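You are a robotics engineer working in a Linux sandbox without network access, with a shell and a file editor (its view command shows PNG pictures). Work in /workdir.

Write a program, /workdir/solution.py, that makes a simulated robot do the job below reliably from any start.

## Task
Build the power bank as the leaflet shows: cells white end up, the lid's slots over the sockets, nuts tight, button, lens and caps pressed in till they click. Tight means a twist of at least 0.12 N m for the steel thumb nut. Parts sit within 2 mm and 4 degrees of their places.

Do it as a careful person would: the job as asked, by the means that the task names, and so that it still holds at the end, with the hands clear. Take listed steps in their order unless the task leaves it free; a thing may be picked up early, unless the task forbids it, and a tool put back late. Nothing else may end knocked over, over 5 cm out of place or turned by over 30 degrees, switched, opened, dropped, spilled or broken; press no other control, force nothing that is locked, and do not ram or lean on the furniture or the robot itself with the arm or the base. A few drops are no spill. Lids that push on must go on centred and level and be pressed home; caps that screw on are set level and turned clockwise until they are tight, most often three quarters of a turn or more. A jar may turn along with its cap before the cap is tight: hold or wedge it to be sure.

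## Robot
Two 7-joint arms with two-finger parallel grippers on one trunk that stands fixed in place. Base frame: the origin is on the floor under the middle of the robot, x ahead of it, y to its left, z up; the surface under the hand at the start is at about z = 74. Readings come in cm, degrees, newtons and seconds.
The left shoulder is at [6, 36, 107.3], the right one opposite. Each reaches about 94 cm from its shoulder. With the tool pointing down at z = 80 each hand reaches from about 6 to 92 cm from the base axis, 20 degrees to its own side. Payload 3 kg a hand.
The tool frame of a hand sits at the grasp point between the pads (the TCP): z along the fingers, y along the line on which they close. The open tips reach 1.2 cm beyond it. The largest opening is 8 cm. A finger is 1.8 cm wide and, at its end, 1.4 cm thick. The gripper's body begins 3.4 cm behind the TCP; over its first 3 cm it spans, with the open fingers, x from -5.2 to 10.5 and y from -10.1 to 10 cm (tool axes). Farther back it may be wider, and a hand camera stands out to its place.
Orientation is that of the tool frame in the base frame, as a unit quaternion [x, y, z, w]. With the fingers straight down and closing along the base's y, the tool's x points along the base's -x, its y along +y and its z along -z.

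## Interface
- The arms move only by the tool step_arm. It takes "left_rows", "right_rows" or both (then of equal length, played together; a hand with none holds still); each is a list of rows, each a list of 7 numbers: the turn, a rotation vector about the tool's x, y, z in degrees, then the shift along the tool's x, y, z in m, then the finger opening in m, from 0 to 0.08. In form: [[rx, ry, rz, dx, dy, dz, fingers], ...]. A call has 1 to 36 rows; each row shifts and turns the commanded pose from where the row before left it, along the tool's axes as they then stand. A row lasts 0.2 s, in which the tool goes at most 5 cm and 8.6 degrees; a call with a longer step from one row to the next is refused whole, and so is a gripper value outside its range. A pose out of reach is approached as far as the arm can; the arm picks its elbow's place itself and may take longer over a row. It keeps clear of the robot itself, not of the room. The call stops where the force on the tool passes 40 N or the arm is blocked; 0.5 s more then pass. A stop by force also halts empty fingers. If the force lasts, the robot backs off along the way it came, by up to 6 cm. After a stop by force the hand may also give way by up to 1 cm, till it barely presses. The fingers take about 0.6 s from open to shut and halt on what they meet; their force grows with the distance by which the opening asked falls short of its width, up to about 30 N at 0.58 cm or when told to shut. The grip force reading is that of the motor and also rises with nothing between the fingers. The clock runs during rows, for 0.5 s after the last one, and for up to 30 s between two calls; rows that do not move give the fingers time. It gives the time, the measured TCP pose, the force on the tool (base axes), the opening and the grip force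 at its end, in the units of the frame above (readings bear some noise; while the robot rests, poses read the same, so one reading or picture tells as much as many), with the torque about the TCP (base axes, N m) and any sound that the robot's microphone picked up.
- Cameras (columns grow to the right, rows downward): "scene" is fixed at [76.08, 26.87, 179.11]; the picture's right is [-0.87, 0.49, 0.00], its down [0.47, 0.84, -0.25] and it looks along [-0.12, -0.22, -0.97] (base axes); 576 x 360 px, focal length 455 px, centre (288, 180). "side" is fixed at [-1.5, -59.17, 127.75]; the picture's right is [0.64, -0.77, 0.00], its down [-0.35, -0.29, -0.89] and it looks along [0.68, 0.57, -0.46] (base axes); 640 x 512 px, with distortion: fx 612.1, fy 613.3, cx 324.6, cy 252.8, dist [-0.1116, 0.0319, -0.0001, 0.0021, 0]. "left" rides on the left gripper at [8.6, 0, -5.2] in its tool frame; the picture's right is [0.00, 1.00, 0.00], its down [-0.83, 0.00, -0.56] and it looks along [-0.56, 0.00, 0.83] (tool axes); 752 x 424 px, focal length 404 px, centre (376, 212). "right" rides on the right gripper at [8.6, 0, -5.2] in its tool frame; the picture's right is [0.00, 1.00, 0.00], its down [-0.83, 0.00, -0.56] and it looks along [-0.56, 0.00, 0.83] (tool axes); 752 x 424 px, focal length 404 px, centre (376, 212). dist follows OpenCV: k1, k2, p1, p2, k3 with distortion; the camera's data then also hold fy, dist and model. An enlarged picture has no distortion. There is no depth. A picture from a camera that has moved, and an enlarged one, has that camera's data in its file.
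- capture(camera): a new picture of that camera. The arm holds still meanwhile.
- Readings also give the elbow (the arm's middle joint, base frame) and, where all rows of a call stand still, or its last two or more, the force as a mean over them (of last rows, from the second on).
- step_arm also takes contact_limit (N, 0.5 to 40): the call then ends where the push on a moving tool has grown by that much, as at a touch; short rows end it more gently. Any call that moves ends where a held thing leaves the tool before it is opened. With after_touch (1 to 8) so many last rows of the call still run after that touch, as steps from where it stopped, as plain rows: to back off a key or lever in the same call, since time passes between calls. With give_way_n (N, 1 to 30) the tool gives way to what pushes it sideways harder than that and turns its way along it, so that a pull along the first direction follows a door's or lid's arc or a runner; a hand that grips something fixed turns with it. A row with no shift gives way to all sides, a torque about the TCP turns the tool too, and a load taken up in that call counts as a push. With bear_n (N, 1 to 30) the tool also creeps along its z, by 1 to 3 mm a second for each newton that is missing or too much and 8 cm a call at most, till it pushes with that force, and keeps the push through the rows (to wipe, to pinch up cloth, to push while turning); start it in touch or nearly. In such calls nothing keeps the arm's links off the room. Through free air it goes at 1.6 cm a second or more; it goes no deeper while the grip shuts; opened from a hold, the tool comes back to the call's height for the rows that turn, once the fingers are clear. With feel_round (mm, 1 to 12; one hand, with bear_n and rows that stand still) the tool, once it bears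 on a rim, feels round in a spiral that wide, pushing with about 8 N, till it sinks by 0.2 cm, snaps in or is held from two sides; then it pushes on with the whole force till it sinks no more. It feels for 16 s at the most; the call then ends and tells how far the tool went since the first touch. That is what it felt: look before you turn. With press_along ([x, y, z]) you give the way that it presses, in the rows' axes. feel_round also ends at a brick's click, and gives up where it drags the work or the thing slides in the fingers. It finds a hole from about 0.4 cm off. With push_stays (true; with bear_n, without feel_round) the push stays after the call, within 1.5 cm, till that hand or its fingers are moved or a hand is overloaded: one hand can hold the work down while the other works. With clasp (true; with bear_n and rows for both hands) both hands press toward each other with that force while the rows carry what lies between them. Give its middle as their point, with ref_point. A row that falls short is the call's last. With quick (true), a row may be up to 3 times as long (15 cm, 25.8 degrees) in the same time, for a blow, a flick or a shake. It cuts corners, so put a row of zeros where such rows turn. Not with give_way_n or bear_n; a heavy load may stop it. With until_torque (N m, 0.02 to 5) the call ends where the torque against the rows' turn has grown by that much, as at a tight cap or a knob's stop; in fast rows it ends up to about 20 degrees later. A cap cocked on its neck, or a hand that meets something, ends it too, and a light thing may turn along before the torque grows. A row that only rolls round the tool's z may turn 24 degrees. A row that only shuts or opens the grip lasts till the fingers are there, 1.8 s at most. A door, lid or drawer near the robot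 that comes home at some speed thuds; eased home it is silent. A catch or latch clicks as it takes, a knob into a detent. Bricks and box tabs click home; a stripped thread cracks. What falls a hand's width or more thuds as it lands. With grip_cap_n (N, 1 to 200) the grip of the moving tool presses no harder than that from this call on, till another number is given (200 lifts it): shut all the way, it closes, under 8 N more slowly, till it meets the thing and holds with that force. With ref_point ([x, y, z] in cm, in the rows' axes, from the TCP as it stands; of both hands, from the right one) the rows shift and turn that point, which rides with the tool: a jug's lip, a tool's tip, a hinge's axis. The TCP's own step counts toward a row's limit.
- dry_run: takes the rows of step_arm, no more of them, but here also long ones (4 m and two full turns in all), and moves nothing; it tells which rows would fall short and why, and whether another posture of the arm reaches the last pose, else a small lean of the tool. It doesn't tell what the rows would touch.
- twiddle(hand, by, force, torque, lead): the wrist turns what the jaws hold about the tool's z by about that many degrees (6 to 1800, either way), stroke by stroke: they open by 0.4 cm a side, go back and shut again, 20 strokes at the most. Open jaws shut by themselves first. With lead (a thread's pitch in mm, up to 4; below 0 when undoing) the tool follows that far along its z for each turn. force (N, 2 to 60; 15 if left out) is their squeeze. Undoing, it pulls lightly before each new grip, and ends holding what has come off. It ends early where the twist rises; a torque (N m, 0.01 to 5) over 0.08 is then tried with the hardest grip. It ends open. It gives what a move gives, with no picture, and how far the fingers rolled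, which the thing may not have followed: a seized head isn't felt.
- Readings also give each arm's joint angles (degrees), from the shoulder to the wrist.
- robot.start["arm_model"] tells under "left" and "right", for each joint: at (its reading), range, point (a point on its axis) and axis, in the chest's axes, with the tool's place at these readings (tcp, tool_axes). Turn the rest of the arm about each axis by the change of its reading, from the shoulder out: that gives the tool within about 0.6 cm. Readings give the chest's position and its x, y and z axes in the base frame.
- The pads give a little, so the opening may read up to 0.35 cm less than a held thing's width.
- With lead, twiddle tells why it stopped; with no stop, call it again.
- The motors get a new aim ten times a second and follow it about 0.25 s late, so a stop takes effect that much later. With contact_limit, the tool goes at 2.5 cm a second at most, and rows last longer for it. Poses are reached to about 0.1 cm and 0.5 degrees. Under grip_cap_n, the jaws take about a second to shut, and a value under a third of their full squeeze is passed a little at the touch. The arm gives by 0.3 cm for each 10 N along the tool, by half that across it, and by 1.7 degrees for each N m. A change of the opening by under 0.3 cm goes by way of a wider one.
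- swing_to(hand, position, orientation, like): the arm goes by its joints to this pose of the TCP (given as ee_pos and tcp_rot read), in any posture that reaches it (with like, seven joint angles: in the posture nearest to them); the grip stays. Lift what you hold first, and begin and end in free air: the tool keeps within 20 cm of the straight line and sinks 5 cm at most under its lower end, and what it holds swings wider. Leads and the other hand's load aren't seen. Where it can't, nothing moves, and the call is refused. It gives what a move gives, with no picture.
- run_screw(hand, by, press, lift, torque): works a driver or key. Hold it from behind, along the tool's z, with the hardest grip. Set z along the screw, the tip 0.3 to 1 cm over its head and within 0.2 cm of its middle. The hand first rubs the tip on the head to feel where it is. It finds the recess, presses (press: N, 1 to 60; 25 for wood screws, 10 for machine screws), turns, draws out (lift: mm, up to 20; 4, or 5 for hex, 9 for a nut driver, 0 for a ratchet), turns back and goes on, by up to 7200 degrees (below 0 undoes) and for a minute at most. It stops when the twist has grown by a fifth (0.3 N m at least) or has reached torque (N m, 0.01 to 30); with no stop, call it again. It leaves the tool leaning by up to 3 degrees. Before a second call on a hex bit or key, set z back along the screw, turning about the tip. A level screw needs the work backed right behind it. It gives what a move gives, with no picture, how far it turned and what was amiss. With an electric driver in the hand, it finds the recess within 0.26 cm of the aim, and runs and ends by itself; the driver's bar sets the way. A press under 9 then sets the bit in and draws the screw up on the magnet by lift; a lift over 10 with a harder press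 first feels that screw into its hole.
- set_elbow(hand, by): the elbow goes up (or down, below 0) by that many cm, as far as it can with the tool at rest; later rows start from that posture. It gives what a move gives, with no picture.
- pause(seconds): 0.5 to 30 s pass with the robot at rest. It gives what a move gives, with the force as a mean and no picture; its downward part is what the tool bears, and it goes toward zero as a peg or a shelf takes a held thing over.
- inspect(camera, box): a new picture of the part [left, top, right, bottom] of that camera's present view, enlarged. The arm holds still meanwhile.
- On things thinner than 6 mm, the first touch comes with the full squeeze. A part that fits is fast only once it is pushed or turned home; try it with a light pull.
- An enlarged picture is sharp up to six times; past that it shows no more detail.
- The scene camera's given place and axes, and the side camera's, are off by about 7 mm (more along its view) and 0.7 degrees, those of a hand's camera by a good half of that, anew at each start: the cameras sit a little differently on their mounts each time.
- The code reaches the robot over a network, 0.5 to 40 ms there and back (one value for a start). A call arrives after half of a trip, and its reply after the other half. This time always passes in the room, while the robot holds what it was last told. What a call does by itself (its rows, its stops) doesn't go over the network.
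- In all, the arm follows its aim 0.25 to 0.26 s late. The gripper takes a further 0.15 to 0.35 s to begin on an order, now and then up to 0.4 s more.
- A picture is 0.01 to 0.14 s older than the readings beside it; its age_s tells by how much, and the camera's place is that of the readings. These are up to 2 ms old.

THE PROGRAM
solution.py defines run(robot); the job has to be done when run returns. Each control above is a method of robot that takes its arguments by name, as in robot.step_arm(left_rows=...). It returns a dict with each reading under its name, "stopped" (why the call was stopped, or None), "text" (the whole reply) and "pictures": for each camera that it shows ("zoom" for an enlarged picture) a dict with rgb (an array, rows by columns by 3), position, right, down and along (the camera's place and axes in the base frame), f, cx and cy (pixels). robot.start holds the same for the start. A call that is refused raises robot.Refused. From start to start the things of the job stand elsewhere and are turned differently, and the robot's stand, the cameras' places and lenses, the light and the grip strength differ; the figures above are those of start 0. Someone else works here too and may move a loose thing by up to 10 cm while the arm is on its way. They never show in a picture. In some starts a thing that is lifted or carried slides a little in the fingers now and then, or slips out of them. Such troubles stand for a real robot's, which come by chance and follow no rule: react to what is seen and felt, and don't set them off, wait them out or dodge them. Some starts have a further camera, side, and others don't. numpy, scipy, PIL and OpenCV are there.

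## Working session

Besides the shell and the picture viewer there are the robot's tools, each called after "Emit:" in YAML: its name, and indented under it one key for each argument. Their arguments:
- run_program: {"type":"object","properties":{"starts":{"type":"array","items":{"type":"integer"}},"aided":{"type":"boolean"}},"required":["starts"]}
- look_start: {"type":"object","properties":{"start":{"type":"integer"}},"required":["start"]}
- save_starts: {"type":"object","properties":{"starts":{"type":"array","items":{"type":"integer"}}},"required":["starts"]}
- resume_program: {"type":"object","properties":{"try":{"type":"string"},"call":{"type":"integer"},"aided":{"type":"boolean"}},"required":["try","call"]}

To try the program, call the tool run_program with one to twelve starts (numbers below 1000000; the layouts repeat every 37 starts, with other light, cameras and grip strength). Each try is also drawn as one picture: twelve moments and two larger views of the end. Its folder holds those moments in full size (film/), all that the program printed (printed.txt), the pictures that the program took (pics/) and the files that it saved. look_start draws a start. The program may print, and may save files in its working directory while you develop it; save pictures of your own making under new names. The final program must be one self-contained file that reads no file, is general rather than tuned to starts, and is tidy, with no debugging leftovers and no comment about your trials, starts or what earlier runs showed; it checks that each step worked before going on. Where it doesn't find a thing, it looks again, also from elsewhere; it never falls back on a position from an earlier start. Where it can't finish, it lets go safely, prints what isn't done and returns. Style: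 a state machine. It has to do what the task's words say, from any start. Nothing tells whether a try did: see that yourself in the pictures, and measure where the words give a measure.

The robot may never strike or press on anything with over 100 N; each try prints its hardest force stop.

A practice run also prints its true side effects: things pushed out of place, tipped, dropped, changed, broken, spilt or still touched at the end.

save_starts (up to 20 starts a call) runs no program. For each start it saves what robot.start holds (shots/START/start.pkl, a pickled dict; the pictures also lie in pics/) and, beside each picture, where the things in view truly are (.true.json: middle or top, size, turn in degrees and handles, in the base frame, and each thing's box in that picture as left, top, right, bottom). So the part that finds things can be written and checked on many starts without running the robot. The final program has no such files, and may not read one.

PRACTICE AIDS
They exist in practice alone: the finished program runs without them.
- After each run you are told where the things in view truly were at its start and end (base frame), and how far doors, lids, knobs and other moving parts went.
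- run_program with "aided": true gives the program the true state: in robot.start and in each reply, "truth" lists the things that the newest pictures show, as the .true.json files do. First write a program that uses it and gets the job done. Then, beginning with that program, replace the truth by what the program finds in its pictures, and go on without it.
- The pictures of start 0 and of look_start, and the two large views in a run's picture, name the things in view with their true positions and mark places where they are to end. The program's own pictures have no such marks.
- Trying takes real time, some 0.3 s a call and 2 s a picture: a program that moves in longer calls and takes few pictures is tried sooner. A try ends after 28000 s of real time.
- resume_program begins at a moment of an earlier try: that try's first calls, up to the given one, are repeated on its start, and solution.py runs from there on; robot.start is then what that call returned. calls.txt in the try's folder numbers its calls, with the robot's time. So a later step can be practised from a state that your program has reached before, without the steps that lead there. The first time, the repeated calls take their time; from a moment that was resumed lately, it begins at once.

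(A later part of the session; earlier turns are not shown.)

Emit:
run_program:
  starts: [390,391,392,393,394,395,396,397]
  aided: false

```text
start 390: the program ran to its end; ended at 1736 s after 976 calls; force stops 0; side effects: none; picture: runs/059_start390/film.png
truly, at the start (base frame, cm): lithium cell middle [60.0, 23.8, 77.2], turned -166.0 degrees; lithium cell middle [65.6, 15.2, 77.6], turned -43.0 degrees; lithium cell middle [55.0, 6.6, 77.2], turned 46.0 degrees; lithium cell middle [65.6, 6.4, 77.6], turned 51.0 degrees; lithium cell middle [55.0, 25.0, 77.2], turned 76.0 degrees; lithium cell middle [82.9, 17.3, 77.2], turned -132.0 degrees; lithium cell middle [70.4, 10.8, 77.6], turned -168.0 degrees; lithium cell middle [70.4, 6.4, 77.6], turned -121.0 degrees; upright charging board middle [85.6, -29.5, 77.4], turned -96.0 degrees; contact bar middle [68.6, -19.4, 74.4], turned 8.0 degrees; contact bar middle [56.7, -40.4, 74.4], turned -131.0 degrees; socket board middle [77.0, -28.6, 76.7], turned -96.0 degrees; aluminium sleeve middle [82.7, 7.0, 77.9], turned 62.0 degrees; power bank lid middle [82.4, -43.3, 76.5], turned -96.0 degrees; steel thumb nut middle [75.9, -54.1, 74.9], turned 39.0 degrees; steel thumb nut middle [71.8, -50.1, 74.8], turned -36.0 degrees
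truly, at the end (base frame, cm): lithium cell middle [75.7, -11.0, 78.3], turned -122.0 degrees; lithium cell middle [72.4, -13.1, 78.3], turned -132.0 degrees; lithium cell middle [75.7, -6.8, 78.3], turned -44.0 degrees; lithium cell middle [75.7, -8.9, 78.3], turned 81.0 degrees; lithium cell middle [75.7, -13.1, 78.3], turned 31.0 degrees; lithium cell middle [72.4, -11.0, 78.3], turned 150.0 degrees; lithium cell middle [72.4, -8.9, 78.3], turned -170.0 degrees; lithium cell middle [72.4, -6.8, 78.3], turned 180.0 degrees; upright charging board middle [74.0, -10.0, 78.1], turned -90.0 degrees; contact bar middle [72.4, -10.0, 81.4], turned 90.0 degrees; contact bar middle [75.7, -10.0, 81.4], turned -90.0 degrees; socket board middle [74.0, -10.0, 82.4], turned -90.0 degrees; aluminium sleeve middle [74.1, -10.0, 79.0], turned 90.0 degrees; power bank lid middle [74.0, -10.0, 83.2], turned -90.0 degrees; steel thumb nut middle [74.0, -13.8, 84.2], turned 68.0 degrees; steel thumb nut middle [74.0, -6.2, 84.2], turned -89.0 degrees
Setback: the sleeve is not where it was seen.
The power bank is built.

start 391: the program ran to its end; ended at 1574 s after 980 calls; force stops 0; side effects: none; picture: runs/059_start391/film.png
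truly, at the start (base frame, cm): lithium cell middle [82.5, 27.6, 77.2], turned 16.0 degrees; lithium cell middle [55.0, 10.8, 77.2], turned -149.0 degrees; lithium cell middle [71.9, 10.2, 77.6], turned 17.0 degrees; lithium cell middle [64.1, 3.9, 77.2], turned -100.0 degrees; lithium cell middle [89.8, 8.0, 77.2], turned -69.0 degrees; lithium cell middle [75.6, 15.6, 77.6], turned 158.0 degrees; lithium cell middle [76.6, 11.3, 77.6], turned -155.0 degrees; lithium cell middle [90.7, -11.9, 77.2], turned 59.0 degrees; upright charging board middle [86.2, -27.0, 77.4], turned -90.0 degrees; contact bar middle [57.4, -31.0, 74.4], turned -162.0 degrees; contact bar middle [53.3, -13.9, 74.4], turned -7.0 degrees; socket board middle [77.5, -27.0, 76.7], turned -90.0 degrees; aluminium sleeve middle [64.7, -13.9, 77.9], turned 84.0 degrees; power bank lid middle [84.5, -41.0, 76.5], turned -90.0 degrees; steel thumb nut middle [84.5, -32.4, 76.0], turned 176.0 degrees; steel thumb nut middle [81.3, -53.7, 74.6], turned 165.0 degrees
truly, at the end (base frame, cm): lithium cell middle [80.7, -11.1, 78.3], turned -14.0 degrees; lithium cell middle [80.7, -6.9, 78.3], turned 106.0 degrees; lithium cell middle [80.7, -9.0, 78.3], turned 63.0 degrees; lithium cell middle [80.7, -13.2, 78.3], turned -146.0 degrees; lithium cell middle [77.4, -9.0, 78.3], turned -173.0 degrees; lithium cell middle [77.4, -13.2, 78.3], turned 55.0 degrees; lithium cell middle [77.4, -6.9, 78.3], turned 162.0 degrees; lithium cell middle [77.4, -11.1, 78.3], turned -58.0 degrees; upright charging board middle [79.0, -10.0, 78.1], turned -90.0 degrees; contact bar middle [80.7, -10.0, 81.4], turned -90.0 degrees; contact bar middle [77.4, -10.0, 81.4], turned -90.0 degrees; socket board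 middle [79.1, -10.0, 82.4], turned -90.0 degrees; aluminium sleeve middle [79.0, -10.1, 79.0], turned 90.0 degrees; power bank lid middle [79.0, -10.0, 83.2], turned -90.0 degrees; steel thumb nut middle [79.0, -13.8, 84.3], turned -106.0 degrees; steel thumb nut middle [79.0, -6.2, 84.3], turned -126.0 degrees
Setback: the right hand didn't get hold of the lens.
Not sure to be done: a nut is down, but the fingers slip on it before it is shown to be tight.
Not sure to be done: a nut is down, but the fingers slip on it before it is shown to be tight.

start 392: the program ran to its end; ended at 1707 s after 985 calls; force stops 0; side effects: none; picture: runs/059_start392/film.png
truly, at the start (base frame, cm): lithium cell middle [50.8, 16.7, 77.2], turned 123.0 degrees; lithium cell middle [52.5, 10.9, 77.2], turned -70.0 degrees; lithium cell middle [60.6, 5.8, 77.6], turned 4.0 degrees; lithium cell middle [60.6, 1.4, 77.6], turned 51.0 degrees; lithium cell middle [79.7, 19.4, 77.2], turned -164.0 degrees; lithium cell middle [76.8, 9.5, 77.2], turned -16.0 degrees; lithium cell middle [65.4, 5.8, 77.6], turned -168.0 degrees; lithium cell middle [77.1, -13.4, 77.2], turned -2.0 degrees; upright charging board middle [76.2, -32.0, 77.4], turned -90.0 degrees; contact bar middle [82.8, -54.6, 74.4], turned 107.0 degrees; contact bar middle [54.8, -25.7, 75.4], turned -60.0 degrees; socket board middle [67.5, -32.0, 76.7], turned -90.0 degrees; aluminium sleeve middle [57.0, -14.6, 77.9], turned 171.0 degrees; power bank lid middle [74.5, -46.0, 76.5], turned -90.0 degrees; steel thumb nut middle [56.1, -6.6, 74.6], turned -55.0 degrees; steel thumb nut middle [45.6, -32.0, 74.6], turned 107.0 degrees
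truly, at the end (base frame, cm): lithium cell middle [70.6, -18.1, 78.3], turned 63.0 degrees; lithium cell middle [70.7, -11.8, 78.3], turned -166.0 degrees; lithium cell middle [67.4, -18.1, 78.3], turned -71.0 degrees; lithium cell middle [67.4, -11.8, 78.3], turned -9.0 degrees; lithium cell middle [67.4, -14.0, 78.3], turned 167.0 degrees; lithium cell middle [67.4, -16.0, 78.3], turned -48.0 degrees; lithium cell middle [70.7, -16.0, 78.3], turned -142.0 degrees; lithium cell middle [70.6, -14.0, 78.3], turned 43.0 degrees; upright charging board middle [69.0, -15.0, 78.1], turned -90.0 degrees; contact bar middle [70.6, -15.0, 81.4], turned 90.0 degrees; contact bar middle [67.4, -15.0, 81.4], turned -90.0 degrees; socket board middle [69.0, -15.0, 82.4], turned -90.0 degrees; aluminium sleeve middle [69.0, -15.0, 79.0], turned -90.0 degrees; power bank lid middle [69.0, -15.0, 83.2], turned -90.0 degrees; steel thumb nut middle [69.0, -18.8, 84.2], turned -137.0 degrees; steel thumb nut middle [69.0, -11.2, 84.2], turned 90.0 degrees
Setback: the right hand was stopped on its way: stopped (right hand): the held thing left the tool; the commanded pose is now the measured one.
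The power bank is built.

start 393: the program ran to its end; ended at 1629 s after 936 calls; force stops 0; side effects: none; picture: runs/059_start393/film.png
truly, at the start (base frame, cm): lithium cell middle [50.2, 13.9, 77.2], turned 84.0 degrees; lithium cell middle [60.4, 14.9, 77.6], turned -35.0 degrees; lithium cell middle [61.0, 10.5, 77.6], turned 12.0 degrees; lithium cell middle [62.8, 2.9, 77.2], turned 171.0 degrees; lithium cell middle [79.4, 7.8, 77.2], turned -19.0 degrees; lithium cell middle [65.2, 15.5, 77.6], turned 153.0 degrees; lithium cell middle [65.8, 11.2, 77.6], turned -160.0 degrees; lithium cell middle [62.1, -2.3, 77.2], turned -146.0 degrees; upright charging board middle [76.2, -32.0, 77.4], turned -90.0 degrees; contact bar middle [51.4, -19.7, 74.4], turned -119.0 degrees; contact bar middle [61.6, -57.6, 74.4], turned -172.0 degrees; socket board middle [67.5, -32.0, 76.7], turned -90.0 degrees; aluminium sleeve middle [41.1, -5.3, 77.9], turned 47.0 degrees; power bank lid middle [74.5, -46.0, 76.5], turned -90.0 degrees; steel thumb nut middle [72.0, -22.1, 74.9], turned 91.0 degrees; steel thumb nut middle [82.6, -34.3, 74.6], turned 51.0 degrees
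truly, at the end (base frame, cm): lithium cell middle [70.7, -18.1, 78.3], turned 24.0 degrees; lithium cell middle [67.3, -11.8, 78.3], turned -87.0 degrees; lithium cell middle [70.7, -16.0, 78.3], turned 34.0 degrees; lithium cell middle [70.6, -13.9, 78.3], turned -174.0 degrees; lithium cell middle [67.4, -16.1, 78.3], turned -50.0 degrees; lithium cell middle [67.4, -13.9, 78.3], turned 126.0 degrees; lithium cell middle [67.4, -18.2, 78.3], turned 117.0 degrees; lithium cell middle [70.7, -11.9, 78.3], turned -86.0 degrees; upright charging board middle [68.9, -15.0, 78.1], turned -90.0 degrees; contact bar middle [70.6, -15.0, 81.4], turned -90.0 degrees; contact bar middle [67.4, -15.0, 81.4], turned -90.0 degrees; socket board middle [69.0, -15.0, 82.4], turned -90.0 degrees; aluminium sleeve middle [69.0, -15.0, 79.0], turned 90.0 degrees; power bank lid middle [69.0, -15.0, 83.2], turned -90.0 degrees; steel thumb nut middle [69.0, -18.8, 84.2], turned -139.0 degrees; steel thumb nut middle [69.0, -11.2, 84.2], turned 64.0 degrees
The power bank is built.

start 394: the program ran to its end; ended at 1547 s after 853 calls; force stops 0; side effects: none; picture: runs/059_start394/film.png
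truly, at the start (base frame, cm): lithium cell middle [59.5, 22.0, 77.2], turned -22.0 degrees; lithium cell middle [48.3, 7.2, 77.2], turned 151.0 degrees; lithium cell middle [65.6, 10.8, 77.6], turned 4.0 degrees; lithium cell middle [59.0, 7.6, 77.2], turned -170.0 degrees; lithium cell middle [69.3, 25.5, 77.2], turned -122.0 degrees; lithium cell middle [70.4, 15.2, 77.6], turned 145.0 degrees; lithium cell middle [75.3, 7.1, 77.2], turned 32.0 degrees; lithium cell middle [88.2, -10.9, 77.2], turned 160.0 degrees; upright charging board middle [81.2, -27.0, 77.4], turned -90.0 degrees; contact bar middle [92.1, -39.7, 74.4], turned 148.0 degrees; contact bar middle [49.4, -38.0, 74.4], turned -169.0 degrees; socket board middle [72.5, -27.0, 76.7], turned -90.0 degrees; aluminium sleeve middle [83.8, 9.9, 77.9], turned 156.0 degrees; power bank lid middle [79.5, -41.0, 76.5], turned -90.0 degrees; steel thumb nut middle [65.4, -32.6, 76.0], turned -141.0 degrees; steel thumb nut middle [49.3, -27.0, 74.6], turned 112.0 degrees
truly, at the end (base frame, cm): lithium cell middle [75.6, -8.9, 78.3], turned -22.0 degrees; lithium cell middle [75.6, -6.9, 78.3], turned 47.0 degrees; lithium cell middle [75.6, -11.1, 78.3], turned 5.0 degrees; lithium cell middle [75.7, -13.2, 78.3], turned 131.0 degrees; lithium cell middle [72.3, -6.9, 78.3], turned -61.0 degrees; lithium cell middle [72.3, -9.0, 78.3], turned 146.0 degrees; lithium cell middle [72.4, -13.2, 78.3], turned 2.0 degrees; lithium cell middle [72.4, -11.1, 78.3], turned 82.0 degrees; upright charging board middle [74.0, -10.0, 78.1], turned -90.0 degrees; contact bar middle [72.3, -10.0, 81.4], turned 91.0 degrees; contact bar middle [75.6, -10.0, 81.4], turned -89.0 degrees; socket board middle [74.0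, -10.0, 82.4], turned -90.0 degrees; aluminium sleeve middle [74.0, -10.0, 79.0], turned 90.0 degrees; power bank lid middle [74.0, -10.1, 83.2], turned -90.0 degrees; steel thumb nut middle [74.0, -13.8, 84.2], turned -168.0 degrees; steel thumb nut middle [74.0, -6.2, 84.2], turned 88.0 degrees
The power bank is built.

start 395: the program ran to its end; ended at 1451 s after 816 calls; force stops 0; side effects: none; picture: runs/059_start395/film.png
truly, at the start (base frame, cm): lithium cell middle [54.2, 28.7, 77.2], turned -107.0 degrees; lithium cell middle [49.4, 13.2, 77.6], turned -44.0 degrees; lithium cell middle [49.3, 8.8, 77.6], turned 3.0 degrees; lithium cell middle [62.2, 1.4, 77.2], turned -99.0 degrees; lithium cell middle [62.0, 31.0, 77.2], turned 126.0 degrees; lithium cell middle [54.2, 13.2, 77.6], turned 144.0 degrees; lithium cell middle [68.1, 16.8, 77.2], turned 43.0 degrees; lithium cell middle [78.4, -7.5, 77.2], turned 179.0 degrees; upright charging board middle [76.2, -22.0, 77.4], turned -90.0 degrees; contact bar middle [52.7, -6.3, 74.4], turned 82.0 degrees; contact bar middle [60.7, -55.2, 74.4], turned -16.0 degrees; socket board middle [67.5, -22.0, 76.7], turned -90.0 degrees; aluminium sleeve middle [75.5, 12.7, 77.9], turned 98.0 degrees; power bank lid middle [74.5, -36.0, 76.5], turned -90.0 degrees; steel thumb nut middle [62.0, -6.4, 74.6], turned -98.0 degrees; steel thumb nut middle [64.1, -49.0, 74.6], turned -41.0 degrees
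truly, at the end (base frame, cm): lithium cell middle [70.7, -6.0, 78.3], turned -138.0 degrees; lithium cell middle [67.3, -6.0, 78.3], turned -42.0 degrees; lithium cell middle [70.7, -8.1, 78.3], turned -56.0 degrees; lithium cell middle [70.7, -1.8, 78.3], turned -56.0 degrees; lithium cell middle [70.7, -3.9, 78.3], turned 78.0 degrees; lithium cell middle [67.3, -3.9, 78.3], turned 128.0 degrees; lithium cell middle [67.3, -1.8, 78.3], turned 101.0 degrees; lithium cell middle [67.3, -8.1, 78.3], turned 102.0 degrees; upright charging board middle [68.9, -4.9, 78.1], turned -90.0 degrees; contact bar middle [70.6, -4.9, 81.4], turned 90.0 degrees; contact bar middle [67.3, -4.9, 81.4], turned 90.0 degrees; socket board middle [69.0, -5.0, 82.4], turned -90.0 degrees; aluminium sleeve middle [69.0, -4.9, 79.0], turned 90.0 degrees; power bank lid middle [69.0, -5.0, 83.2], turned -90.0 degrees; steel thumb nut middle [69.0, -8.8, 84.2], turned -73.0 degrees; steel thumb nut middle [69.0, -1.2, 84.2], turned -36.0 degrees
The power bank is built.

start 396: the program ran to its end; ended at 1526 s after 865 calls; force stops 0; side effects: none; picture: runs/059_start396/film.png
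truly, at the start (base frame, cm): lithium cell middle [44.3, 17.3, 77.2], turned -80.0 degrees; lithium cell middle [48.1, 12.1, 77.2], turned -143.0 degrees; lithium cell middle [62.8, 19.7, 77.6], turned -2.0 degrees; lithium cell middle [54.4, 6.0, 77.2], turned -166.0 degrees; lithium cell middle [60.4, 34.3, 77.2], turned 16.0 degrees; lithium cell middle [68.0, 23.6, 77.6], turned 139.0 degrees; lithium cell middle [67.5, 19.2, 77.6], turned -174.0 degrees; lithium cell middle [58.1, -3.4, 77.2], turned 93.0 degrees; upright charging board middle [76.2, -22.0, 77.4], turned -90.0 degrees; contact bar middle [45.5, -30.8, 74.4], turned -144.0 degrees; contact bar middle [57.7, -19.5, 75.8], turned 117.0 degrees; socket board middle [67.5, -22.0, 76.7], turned -90.0 degrees; aluminium sleeve middle [78.5, 25.1, 77.9], turned -75.0 degrees; power bank lid middle [74.5, -36.0, 76.5], turned -90.0 degrees; steel thumb nut middle [63.1, -35.3, 76.0], turned 11.0 degrees; steel thumb nut middle [78.4, -5.8, 74.6], turned 148.0 degrees
truly, at the end (base frame, cm): lithium cell middle [70.6, -6.1, 78.3], turned -96.0 degrees; lithium cell middle [70.7, -1.9, 78.3], turned -98.0 degrees; lithium cell middle [67.3, -8.2, 78.3], turned 49.0 degrees; lithium cell middle [70.6, -3.9, 78.3], turned -167.0 degrees; lithium cell middle [67.4, -1.8, 78.3], turned 61.0 degrees; lithium cell middle [67.4, -3.9, 78.3], turned 116.0 degrees; lithium cell middle [67.3, -6.1, 78.3], turned 176.0 degrees; lithium cell middle [70.6, -8.2, 78.3], turned 48.0 degrees; upright charging board middle [69.0, -5.0, 78.1], turned -91.0 degrees; contact bar middle [70.6, -5.0, 81.4], turned -91.0 degrees; contact bar middle [67.4, -5.0, 81.4], turned 89.0 degrees; socket board middle [69.0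, -5.0, 82.4], turned -91.0 degrees; aluminium sleeve middle [69.0, -5.0, 79.0], turned -90.0 degrees; power bank lid middle [69.0, -5.0, 83.2], turned -91.0 degrees; steel thumb nut middle [69.0, -1.2, 84.2], turned 4.0 degrees; steel thumb nut middle [69.0, -8.8, 84.2], turned 5.0 degrees
Setback: the right hand didn't get hold of the lens.
The power bank is built.

start 397: the program ran to its end; ended at 1448 s after 786 calls; force stops 0; side effects: none; picture: runs/059_start397/film.png
truly, at the start (base frame, cm): lithium cell middle [61.4, 32.1, 77.2], turned -60.0 degrees; lithium cell middle [43.8, 10.2, 77.2], turned -136.0 degrees; lithium cell middle [54.0, 8.5, 77.2], turned -148.0 degrees; lithium cell middle [60.6, 11.4, 77.6], turned 51.0 degrees; lithium cell middle [70.7, 25.7, 77.2], turned 9.0 degrees; lithium cell middle [65.4, 20.2, 77.6], turned 145.0 degrees; lithium cell middle [76.2, 13.3, 77.2], turned 106.0 degrees; lithium cell middle [79.4, 8.9, 77.2], turned 130.0 degrees; upright charging board middle [76.2, -22.0, 77.4], turned -90.0 degrees; contact bar middle [54.2, -4.3, 74.4], turned -82.0 degrees; contact bar middle [48.6, -28.5, 74.4], turned 172.0 degrees; socket board middle [67.5, -22.0, 76.7], turned -90.0 degrees; aluminium sleeve middle [78.0, 31.1, 77.9], turned -84.0 degrees; power bank lid middle [74.5, -36.0, 76.5], turned -90.0 degrees; steel thumb nut middle [72.9, -28.8, 76.0], turned -78.0 degrees; steel thumb nut middle [79.7, -47.4, 74.6], turned -122.0 degrees
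truly, at the end (base frame, cm): lithium cell middle [70.6, -6.1, 78.3], turned -105.0 degrees; lithium cell middle [70.6, -8.2, 78.3], turned 164.0 degrees; lithium cell middle [70.7, -1.9, 78.3], turned -103.0 degrees; lithium cell middle [67.4, -8.1, 78.3], turned -55.0 degrees; lithium cell middle [67.4, -1.8, 78.3], turned 68.0 degrees; lithium cell middle [67.4, -6.0, 78.3], turned 128.0 degrees; lithium cell middle [70.7, -4.0, 78.3], turned 75.0 degrees; lithium cell middle [67.4, -4.0, 78.3], turned 115.0 degrees; upright charging board middle [69.1, -5.0, 78.1], turned -91.0 degrees; contact bar middle [70.6, -5.1, 81.4], turned -90.0 degrees; contact bar middle [67.4, -5.0, 81.4], turned -91.0 degrees; socket board middle [69.0, -5.0, 82.4], turned -91.0 degrees; aluminium sleeve middle [69.0, -5.0, 79.0], turned -91.0 degrees; power bank lid middle [69.0, -5.0, 83.2], turned -91.0 degrees; steel thumb nut middle [69.0, -1.2, 84.2], turned -81.0 degrees; steel thumb nut middle [69.0, -8.8, 84.2], turned -111.0 degrees
The power bank is built.
```

```bash
cd /workdir && ls runs/059_start391 | head; grep -n -i "twiddle" runs/059_start391/calls.txt | cut -c1-400; echo; grep -n -i "twiddle" runs/059_start392/calls.txt | cut -c1-400
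```

```text
calls.txt
film
film.png
pics
printed.txt
solution.py
670:670 972.4 s twiddle
673:673 1035.2 s twiddle
676:676 1039.5 s twiddle
700:700 1118.1 s twiddle
707:707 1185.1 s twiddle

685:685 976.6 s twiddle
689:689 1038.6 s twiddle
692:692 1094.8 s twiddle
693:693 1102.3 s twiddle
694:694 1113.9 s twiddle
731:731 1203.8 s twiddle
734:734 1264.4 s twiddle
737:737 1320.8 s twiddle
738:738 1329.6 s twiddle
739:739 1341.1 s twiddle
```

View /workdir/runs/059_start391/film.png

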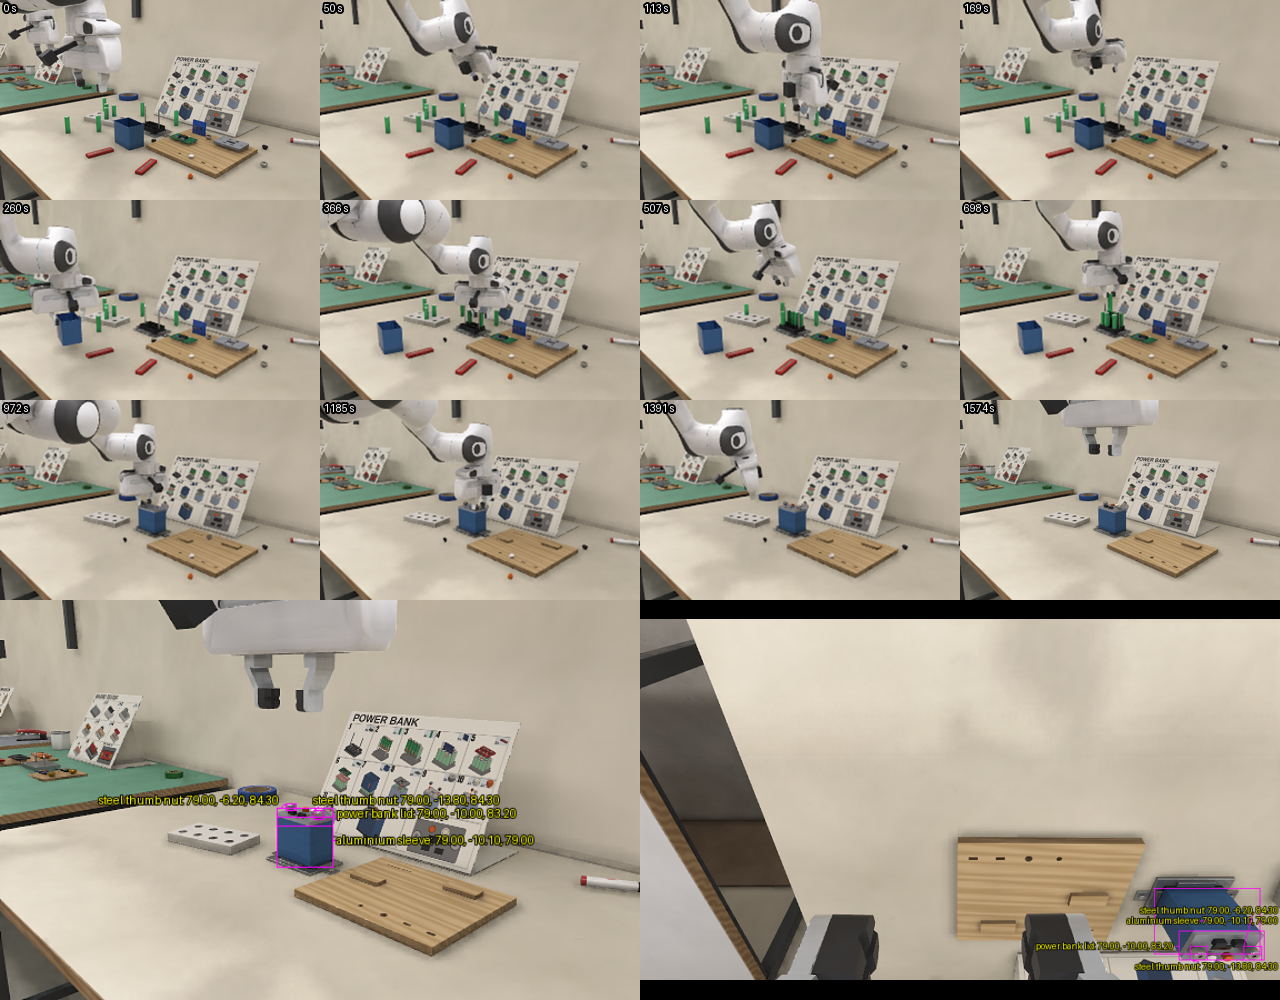

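```bash
cd /workdir && sed -n 660,716p runs/059_start391/calls.txt; ls runs/059_start391/pics | wc -l; ls runs/059_start391/pics | sed -n '1,400p' | grep png | tail -75 | tr '\n' ' '; cat /tmp/seq.py
```

```text
660 911.4 s step_arm
661 912.7 s step_arm
662 912.8 s dry_run
663 917.5 s step_arm
664 917.5 s inspect
665 919.1 s step_arm
666 920.0 s step_arm
667 920.9 s step_arm
668 921.8 s step_arm
669 923.7 s step_arm
670 972.4 s twiddle
671 972.4 s inspect
672 973.6 s step_arm
673 1035.2 s twiddle
674 1035.2 s inspect
675 1037.2 s step_arm
676 1039.5 s twiddle
677 1039.5 s inspect
678 1041.3 s step_arm
679 1041.3 s inspect
680 1041.6 s dry_run
681 1046.5 s step_arm
682 1046.5 s inspect
683 1046.8 s dry_run
684 1049.2 s step_arm
685 1049.3 s inspect
686 1050.4 s step_arm
687 1053.7 s step_arm
688 1055.2 s step_arm
689 1057.7 s step_arm
690 1059.0 s step_arm
691 1060.1 s step_arm
692 1061.4 s step_arm
693 1061.5 s dry_run
694 1064.6 s step_arm
695 1064.6 s inspect
696 1066.1 s step_arm
697 1067.0 s step_arm
698 1067.9 s step_arm
699 1069.4 s step_arm
700 1118.1 s twiddle
701 1118.1 s inspect
702 1119.4 s step_arm
703 1120.3 s step_arm
704 1121.2 s step_arm
705 1122.1 s step_arm
706 1123.0 s step_arm
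707 1185.1 s twiddle
708 1185.1 s inspect
709 1187.0 s step_arm
710 1187.0 s inspect
711 1187.3 s dry_run
712 1194.8 s step_arm
713 1194.8 s inspect
714 1194.9 s dry_run
715 1198.6 s step_arm
716 1198.6 s inspect
404
666_zoom.png 676_zoom.png 679_zoom.png 688_zoom.png 695_zoom.png 698_zoom.png 711_zoom.png 719_zoom.png 723_zoom.png 726_zoom.png 728_zoom.png 731_zoom.png 734_zoom.png 744_zoom.png 751_zoom.png 759_zoom.png 761_zoom.png 764_zoom.png 767_zoom.png 770_zoom.png 787_zoom.png 788_zoom.png 803_zoom.png 818_zoom.png 825_zoom.png 828_zoom.png 844_left.png 845_zoom.png 846_zoom.png 847_zoom.png 848_zoom.png 849_right.png 850_zoom.png 851_zoom.png 852_zoom.png 853_zoom.png 855_left.png 856_zoom.png 857_zoom.png 858_zoom.png 859_zoom.png 860_right.png 861_zoom.png 862_zoom.png 863_zoom.png 864_zoom.png 866_left.png 867_zoom.png 868_zoom.png 869_zoom.png 870_zoom.png 871_right.png 872_zoom.png 873_zoom.png 874_zoom.png 875_zoom.png 882_zoom.png 885_zoom.png 888_zoom.png 891_zoom.png 894_zoom.png 897_zoom.png 905_zoom.png 908_zoom.png 912_zoom.png 915_zoom.png 918_zoom.png 921_zoom.png 924_zoom.png 937_zoom.png 945_zoom.png 948_zoom.png 961_zoom.png 971_zoom.png 978_zoom.png exec(open('/workdir/dev/dv.py').read())
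ims=[]
for spec in sys.argv[2:]:
    r,a,b=spec.split(':')
    for p in sorted(glob.glob(f'/workdir/runs/*_start{r}/pics/*zoom.png'),key=lambda p:int(os.path.basename(p).split('_')[0])):
        n=int(os.path.basename(p).split('_')[0])
        if int(a)<=n<=int(b):
            im=cv2.imread(p); im=np.uint8(np.clip(im*min(2.0,215/np.percentile(im,98)),0,255)); s=float(sys.argv[1])
            ims.append(label(cv2.resize(im,None,fx=s,fy=s,interpolation=cv2.INTER_AREA),f'{r} {n}'))
grid(ims,int(1500/752/s))
```

```bash
cd /workdir && export OMP_NUM_THREADS=1 && python3 /tmp/seq.py .65 391:660:716 && cat runs/059_start391/pics/676_zoom.json | head -c 1500; echo; ls runs/059_start391/pics | grep -E "^(66|67|70|71)" | tr '\n' ' '
```

```text
{"position": [79.1, -18.71, 91.15], "right": [-1.0, 0.0005, 0.0016], "down": [0.0014, 0.8296, 0.5583], "along": [-0.0011, 0.5583, -0.8296], "f": 427.9, "cx": 383.4, "cy": 199.3, "age_s": 0.032}
666_zoom.json 666_zoom.png 676_zoom.json 676_zoom.png 679_zoom.json 679_zoom.png 711_zoom.json 711_zoom.png 719_zoom.json 719_zoom.png 
```

View /workdir/v/a.png

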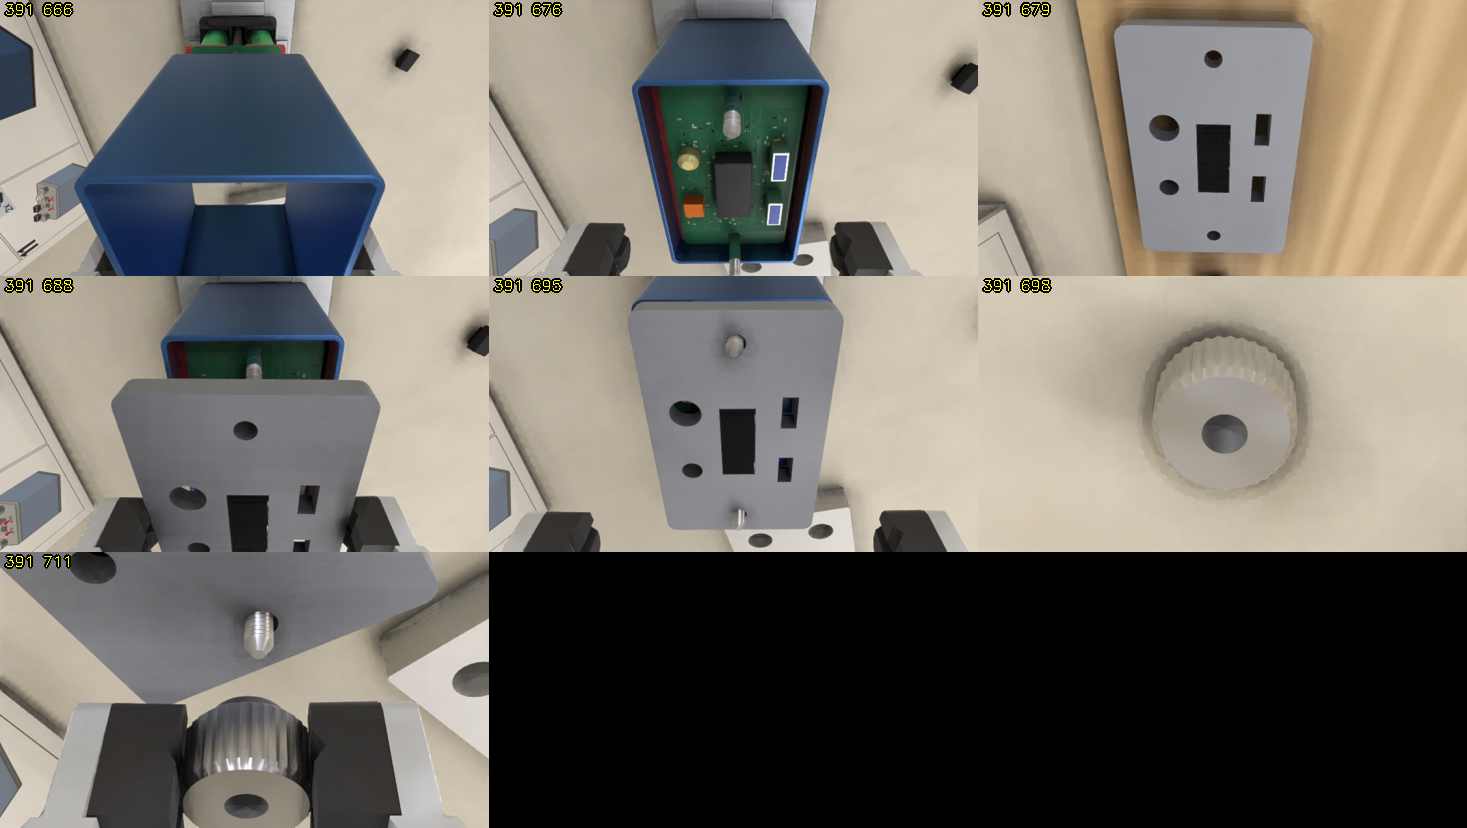

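```bash
cd /workdir && export OMP_NUM_THREADS=1 && python3 /tmp/seq.py .65 391:719:770
```

```text
(no output)
```

View /workdir/v/a.png

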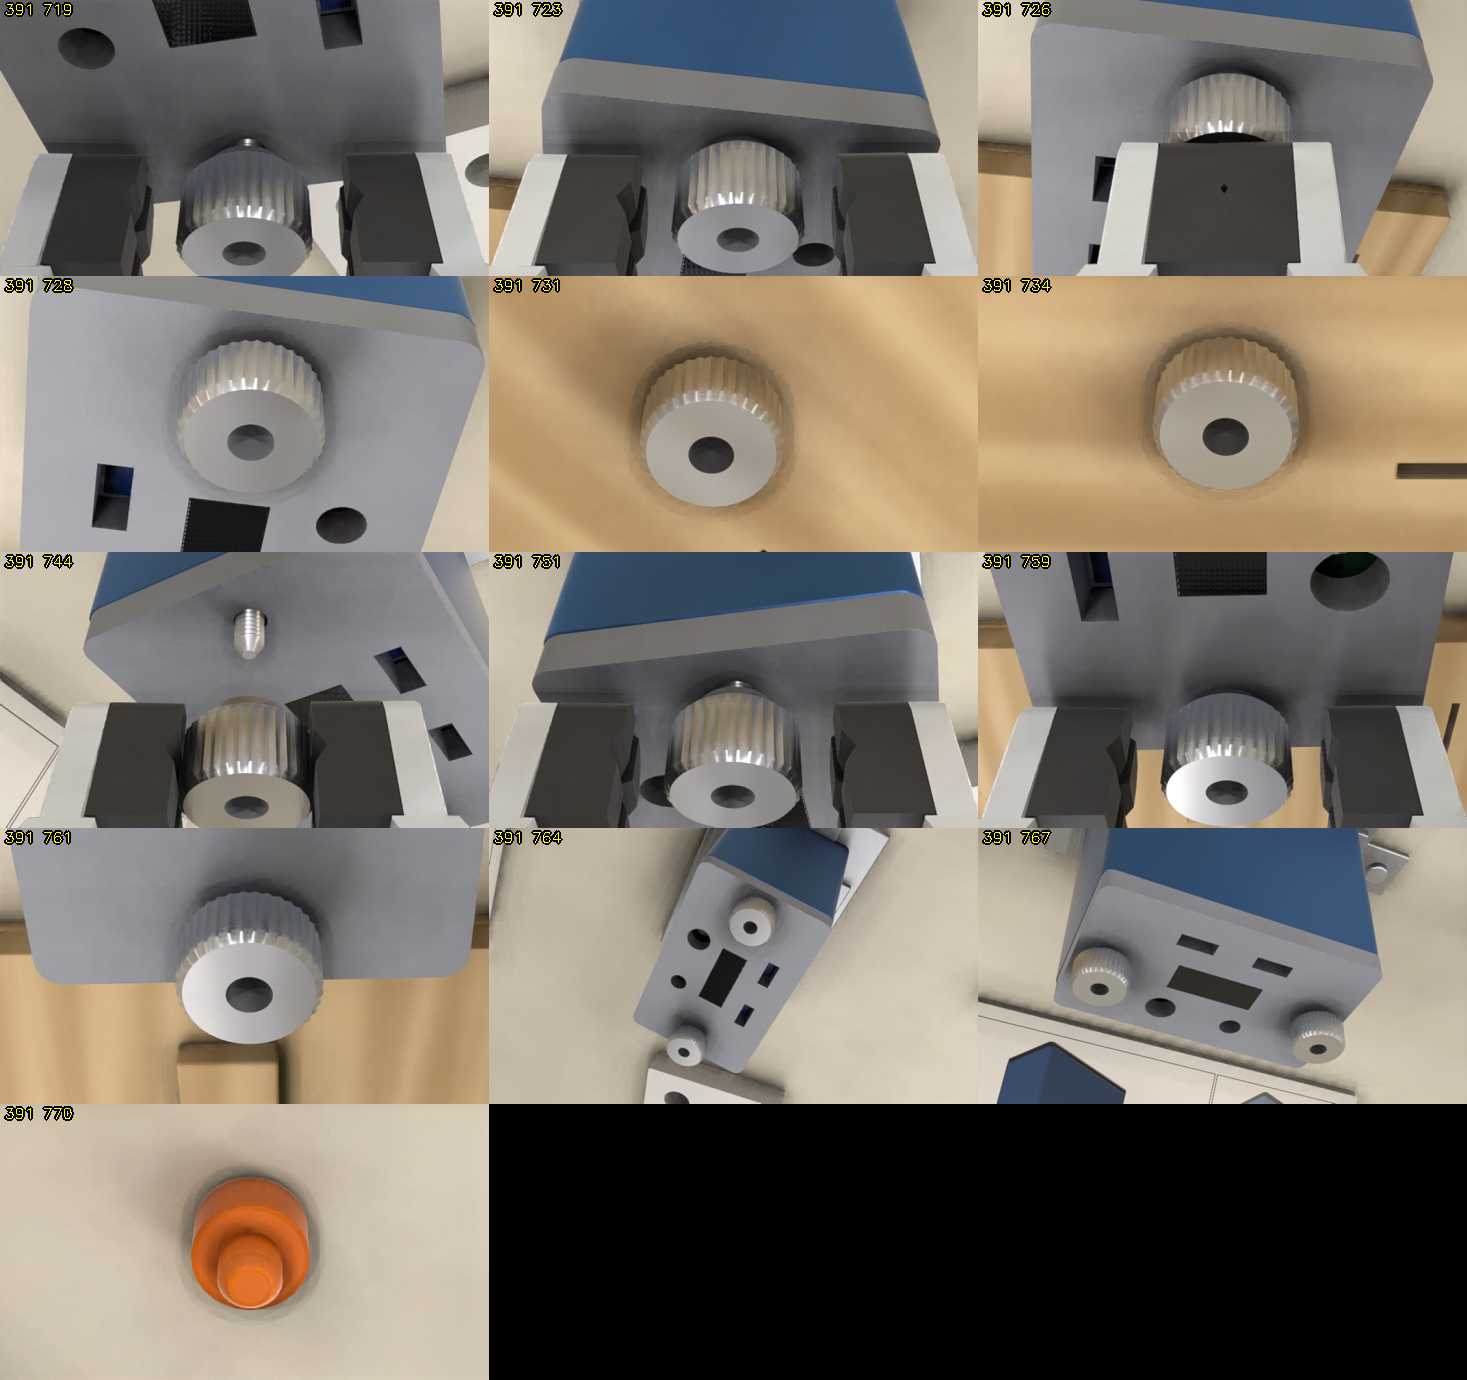

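```bash
cd /workdir && grep -n -A12 "def nut_shape" src/c_models.py; grep -n "THREAD_PITCH\|FINGER_TIP =\|FINGER_TIP,\|LID_SEAT =" src/*.py | head; grep -n -B3 -A32 "^class Step" src/*.py; grep -n -A14 "def plainest_seat" src/i_plan.py; grep -h -i -E "twiddle" runs/057_start37[3-6]/printed.txt | cut -c1-420 | head -50
```

```text
121:def nut_shape():
122-    shape = Shape(0.07).barrel(0, 0, 0, 0.3, 0.56, rims=(1, 0)).barrel(0, 0, 0.3, 0.427, 0.82, 0.913, rims=(1, 0))
123-    shape.barrel(0, 0, 0.427, 1.173, 0.913, rims=(0, 0)).barrel(0, 0, 1.173, 1.3, 0.913, 0.82, rims=(0, 1))
124-    return shape.circle(0, 0, 1.3, 0.286).circle(0, 0, 0, 0.286)
125-
126-
127-def plug_shape(stem, head, top, crown):
128-    shape = Shape(0.07).barrel(0, 0, 0, 0.16, stem - 0.1, stem, rims=(1, 0)).barrel(0, 0, 0.16, 0.59, stem, rims=(0, 1))
129-    return shape.barrel(0, 0, 0.59, 1.275, head, rims=(1, top > 1.4)).barrel(0, 0, 1.275, top, head, crown, rims=(0, 1))
130-
131-
132-def cap_shape():
133-    shape = Shape(0.07, outline_only=True).box(0, 0, 0.637, 1.365, 1.55, 0.957).box(0, 0, 0.165, 0.637, 1.21, 0.46)
src/c_models.py:7:STUD_X, STUD_TOP, THREAD_PITCH = 3.8, 10.27, 0.8      # the pitch in mm
src/c_models.py:11:FINGER_HALF_WIDTH, FINGER_THICKNESS, FINGER_TIP = 0.87, 1.43, 1.2
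src/e_robot.py:149:        reply = self.rig.call("twiddle", hand=self.name, by=degrees, force=30, torque=torque, lead=THREAD_PITCH)
src/i_plan.py:14:LID_SEAT = 8.87
src/i_plan.py-3-# ----------------------------------------------------------------------------------------------
src/i_plan.py-4-
src/i_plan.py-5-@dataclass(eq=False)
src/i_plan.py:6:class Step:
src/i_plan.py-7-    kind: Kind
src/i_plan.py-8-    place: tuple        # in the base's frame
src/i_plan.py-9-    entry: float        # how far over its place the part begins to fit closely
src/i_plan.py-10-    drop: float         # from how far over its place it may be let go
src/i_plan.py-11-    stand: float        # how far over its place it may be when it meets something, and still be rightly entered
src/i_plan.py-12-
src/i_plan.py-13-
src/i_plan.py-14-LID_SEAT = 8.87
src/i_plan.py-15-BANK_ROOM = Shape().block(0, 0, 0, 12, 9.8, 6.2)
src/i_plan.py-16-STEPS = [
src/i_plan.py-17-    *(Step(CELL, (k * CELL_PITCH, y, 1.1), 1.5, 1.3, 0.5) for y in (ROW_Y, -ROW_Y) for k in (-1.5, 1.5, -0.5, 0.5)),
src/i_plan.py-18-    Step(CHARGER, (0, 0, 1.1), 2.05, 1.45, 0.5),
src/i_plan.py-19-    *(Step(BAR, (0, y, 7.03), 0.8, 0.85, 0.3) for y in (ROW_Y, -ROW_Y)),
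src/i_plan.py-20-    Step(SOCKET_BOARD, (0, 0, 7.89), 2.4, 1.3, 0.5),
src/i_plan.py-21-    Step(SLEEVE, (0, 0, 1.1), 7.0, 0.1, 0.18),
src/i_plan.py-22-    Step(LID, (0, 0, LID_SEAT), 1.45, 0.75, 0.3),
src/i_plan.py-23-    *(Step(NUT, (x, 0, LID_SEAT + 0.72), 0.75, 0.3, 0.64) for x in (-STUD_X, STUD_X)),
src/i_plan.py-24-    Step(BUTTON, (-1.3, 1.7, 9.13), 0.5, 0.15, 0.24),
src/i_plan.py-25-    Step(LENS, (1.3, 1.7, 9.03), 0.6, 0.15, 0.3),
src/i_plan.py-26-    *(Step(CAP, (x, -1.7, 9.1), 0.52, 0.15, 0.24) for x in (-1.3, 1.3)),
src/i_plan.py-27-]
src/i_plan.py-28-FITS = [(0.7, 0.35, 0.0), (0.45, 0.15, 0.7), (0.22, 0.08, 2.0)]     # a finger's gap, its margin, and their cost
src/i_plan.py-29-SHUT = [(0.0, 0.12, 0.0)]
src/i_plan.py-30-BODY_MARGINS = [(1.0, 0.0), (0.5, 1.5), (0.25, 4.0)]                # the gripper's margin, and its cost
src/i_plan.py-31-MAX_TILT, MAX_SLOPE, MAX_LEAN = 52, 20, 10
src/i_plan.py-32-HAND_OVER_COST, PUT_DOWN_COST, SNATCH_COST, DRAG_COST = 4.0, 3.0, 14.0, 32.0
src/i_plan.py-33-AWKWARD = 25.0          # the cost from which it may pay to move a neighbour away first
src/i_plan.py-34-MEETING_POINT = np.array([52.0, -2.0, TABLE + 14])
src/i_plan.py-35-
src/i_plan.py-36-
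src/i_plan.py-37-@dataclass(eq=False)
src/i_plan.py-38-class Held:
322:    def plainest_seat(self):
323-        holds = sorted(self.kind.holds, key=lambda hold: hold.cost)
324-        return cheapest(self.seat(hand, hold) for hold in holds for hand in self.rig.hands)
325-
326-    @property
327-    def least(self):
328-        return self.plainest_seat.cost if self.plainest_seat else 0.0
329-
330-    def options(self, node):
331-        """What may follow on a node, as (its least cost, what it leads to, the function that works it out)."""
332-        if isinstance(node, Part):
333-            for hand, hold in itertools.product(self.rig.hands, self.kind.holds):
334-                yield hold.cost + self.outlook(Held(hand, self.kind, hold)), (hand, hold), partial(self.pick, node, hand, hold)
335-            if any(pose is node.pose for _, pose in self.things):
336-                yield SNATCH_COST + PUT_DOWN_COST + self.least, node, partial(self.snatch, node)
```

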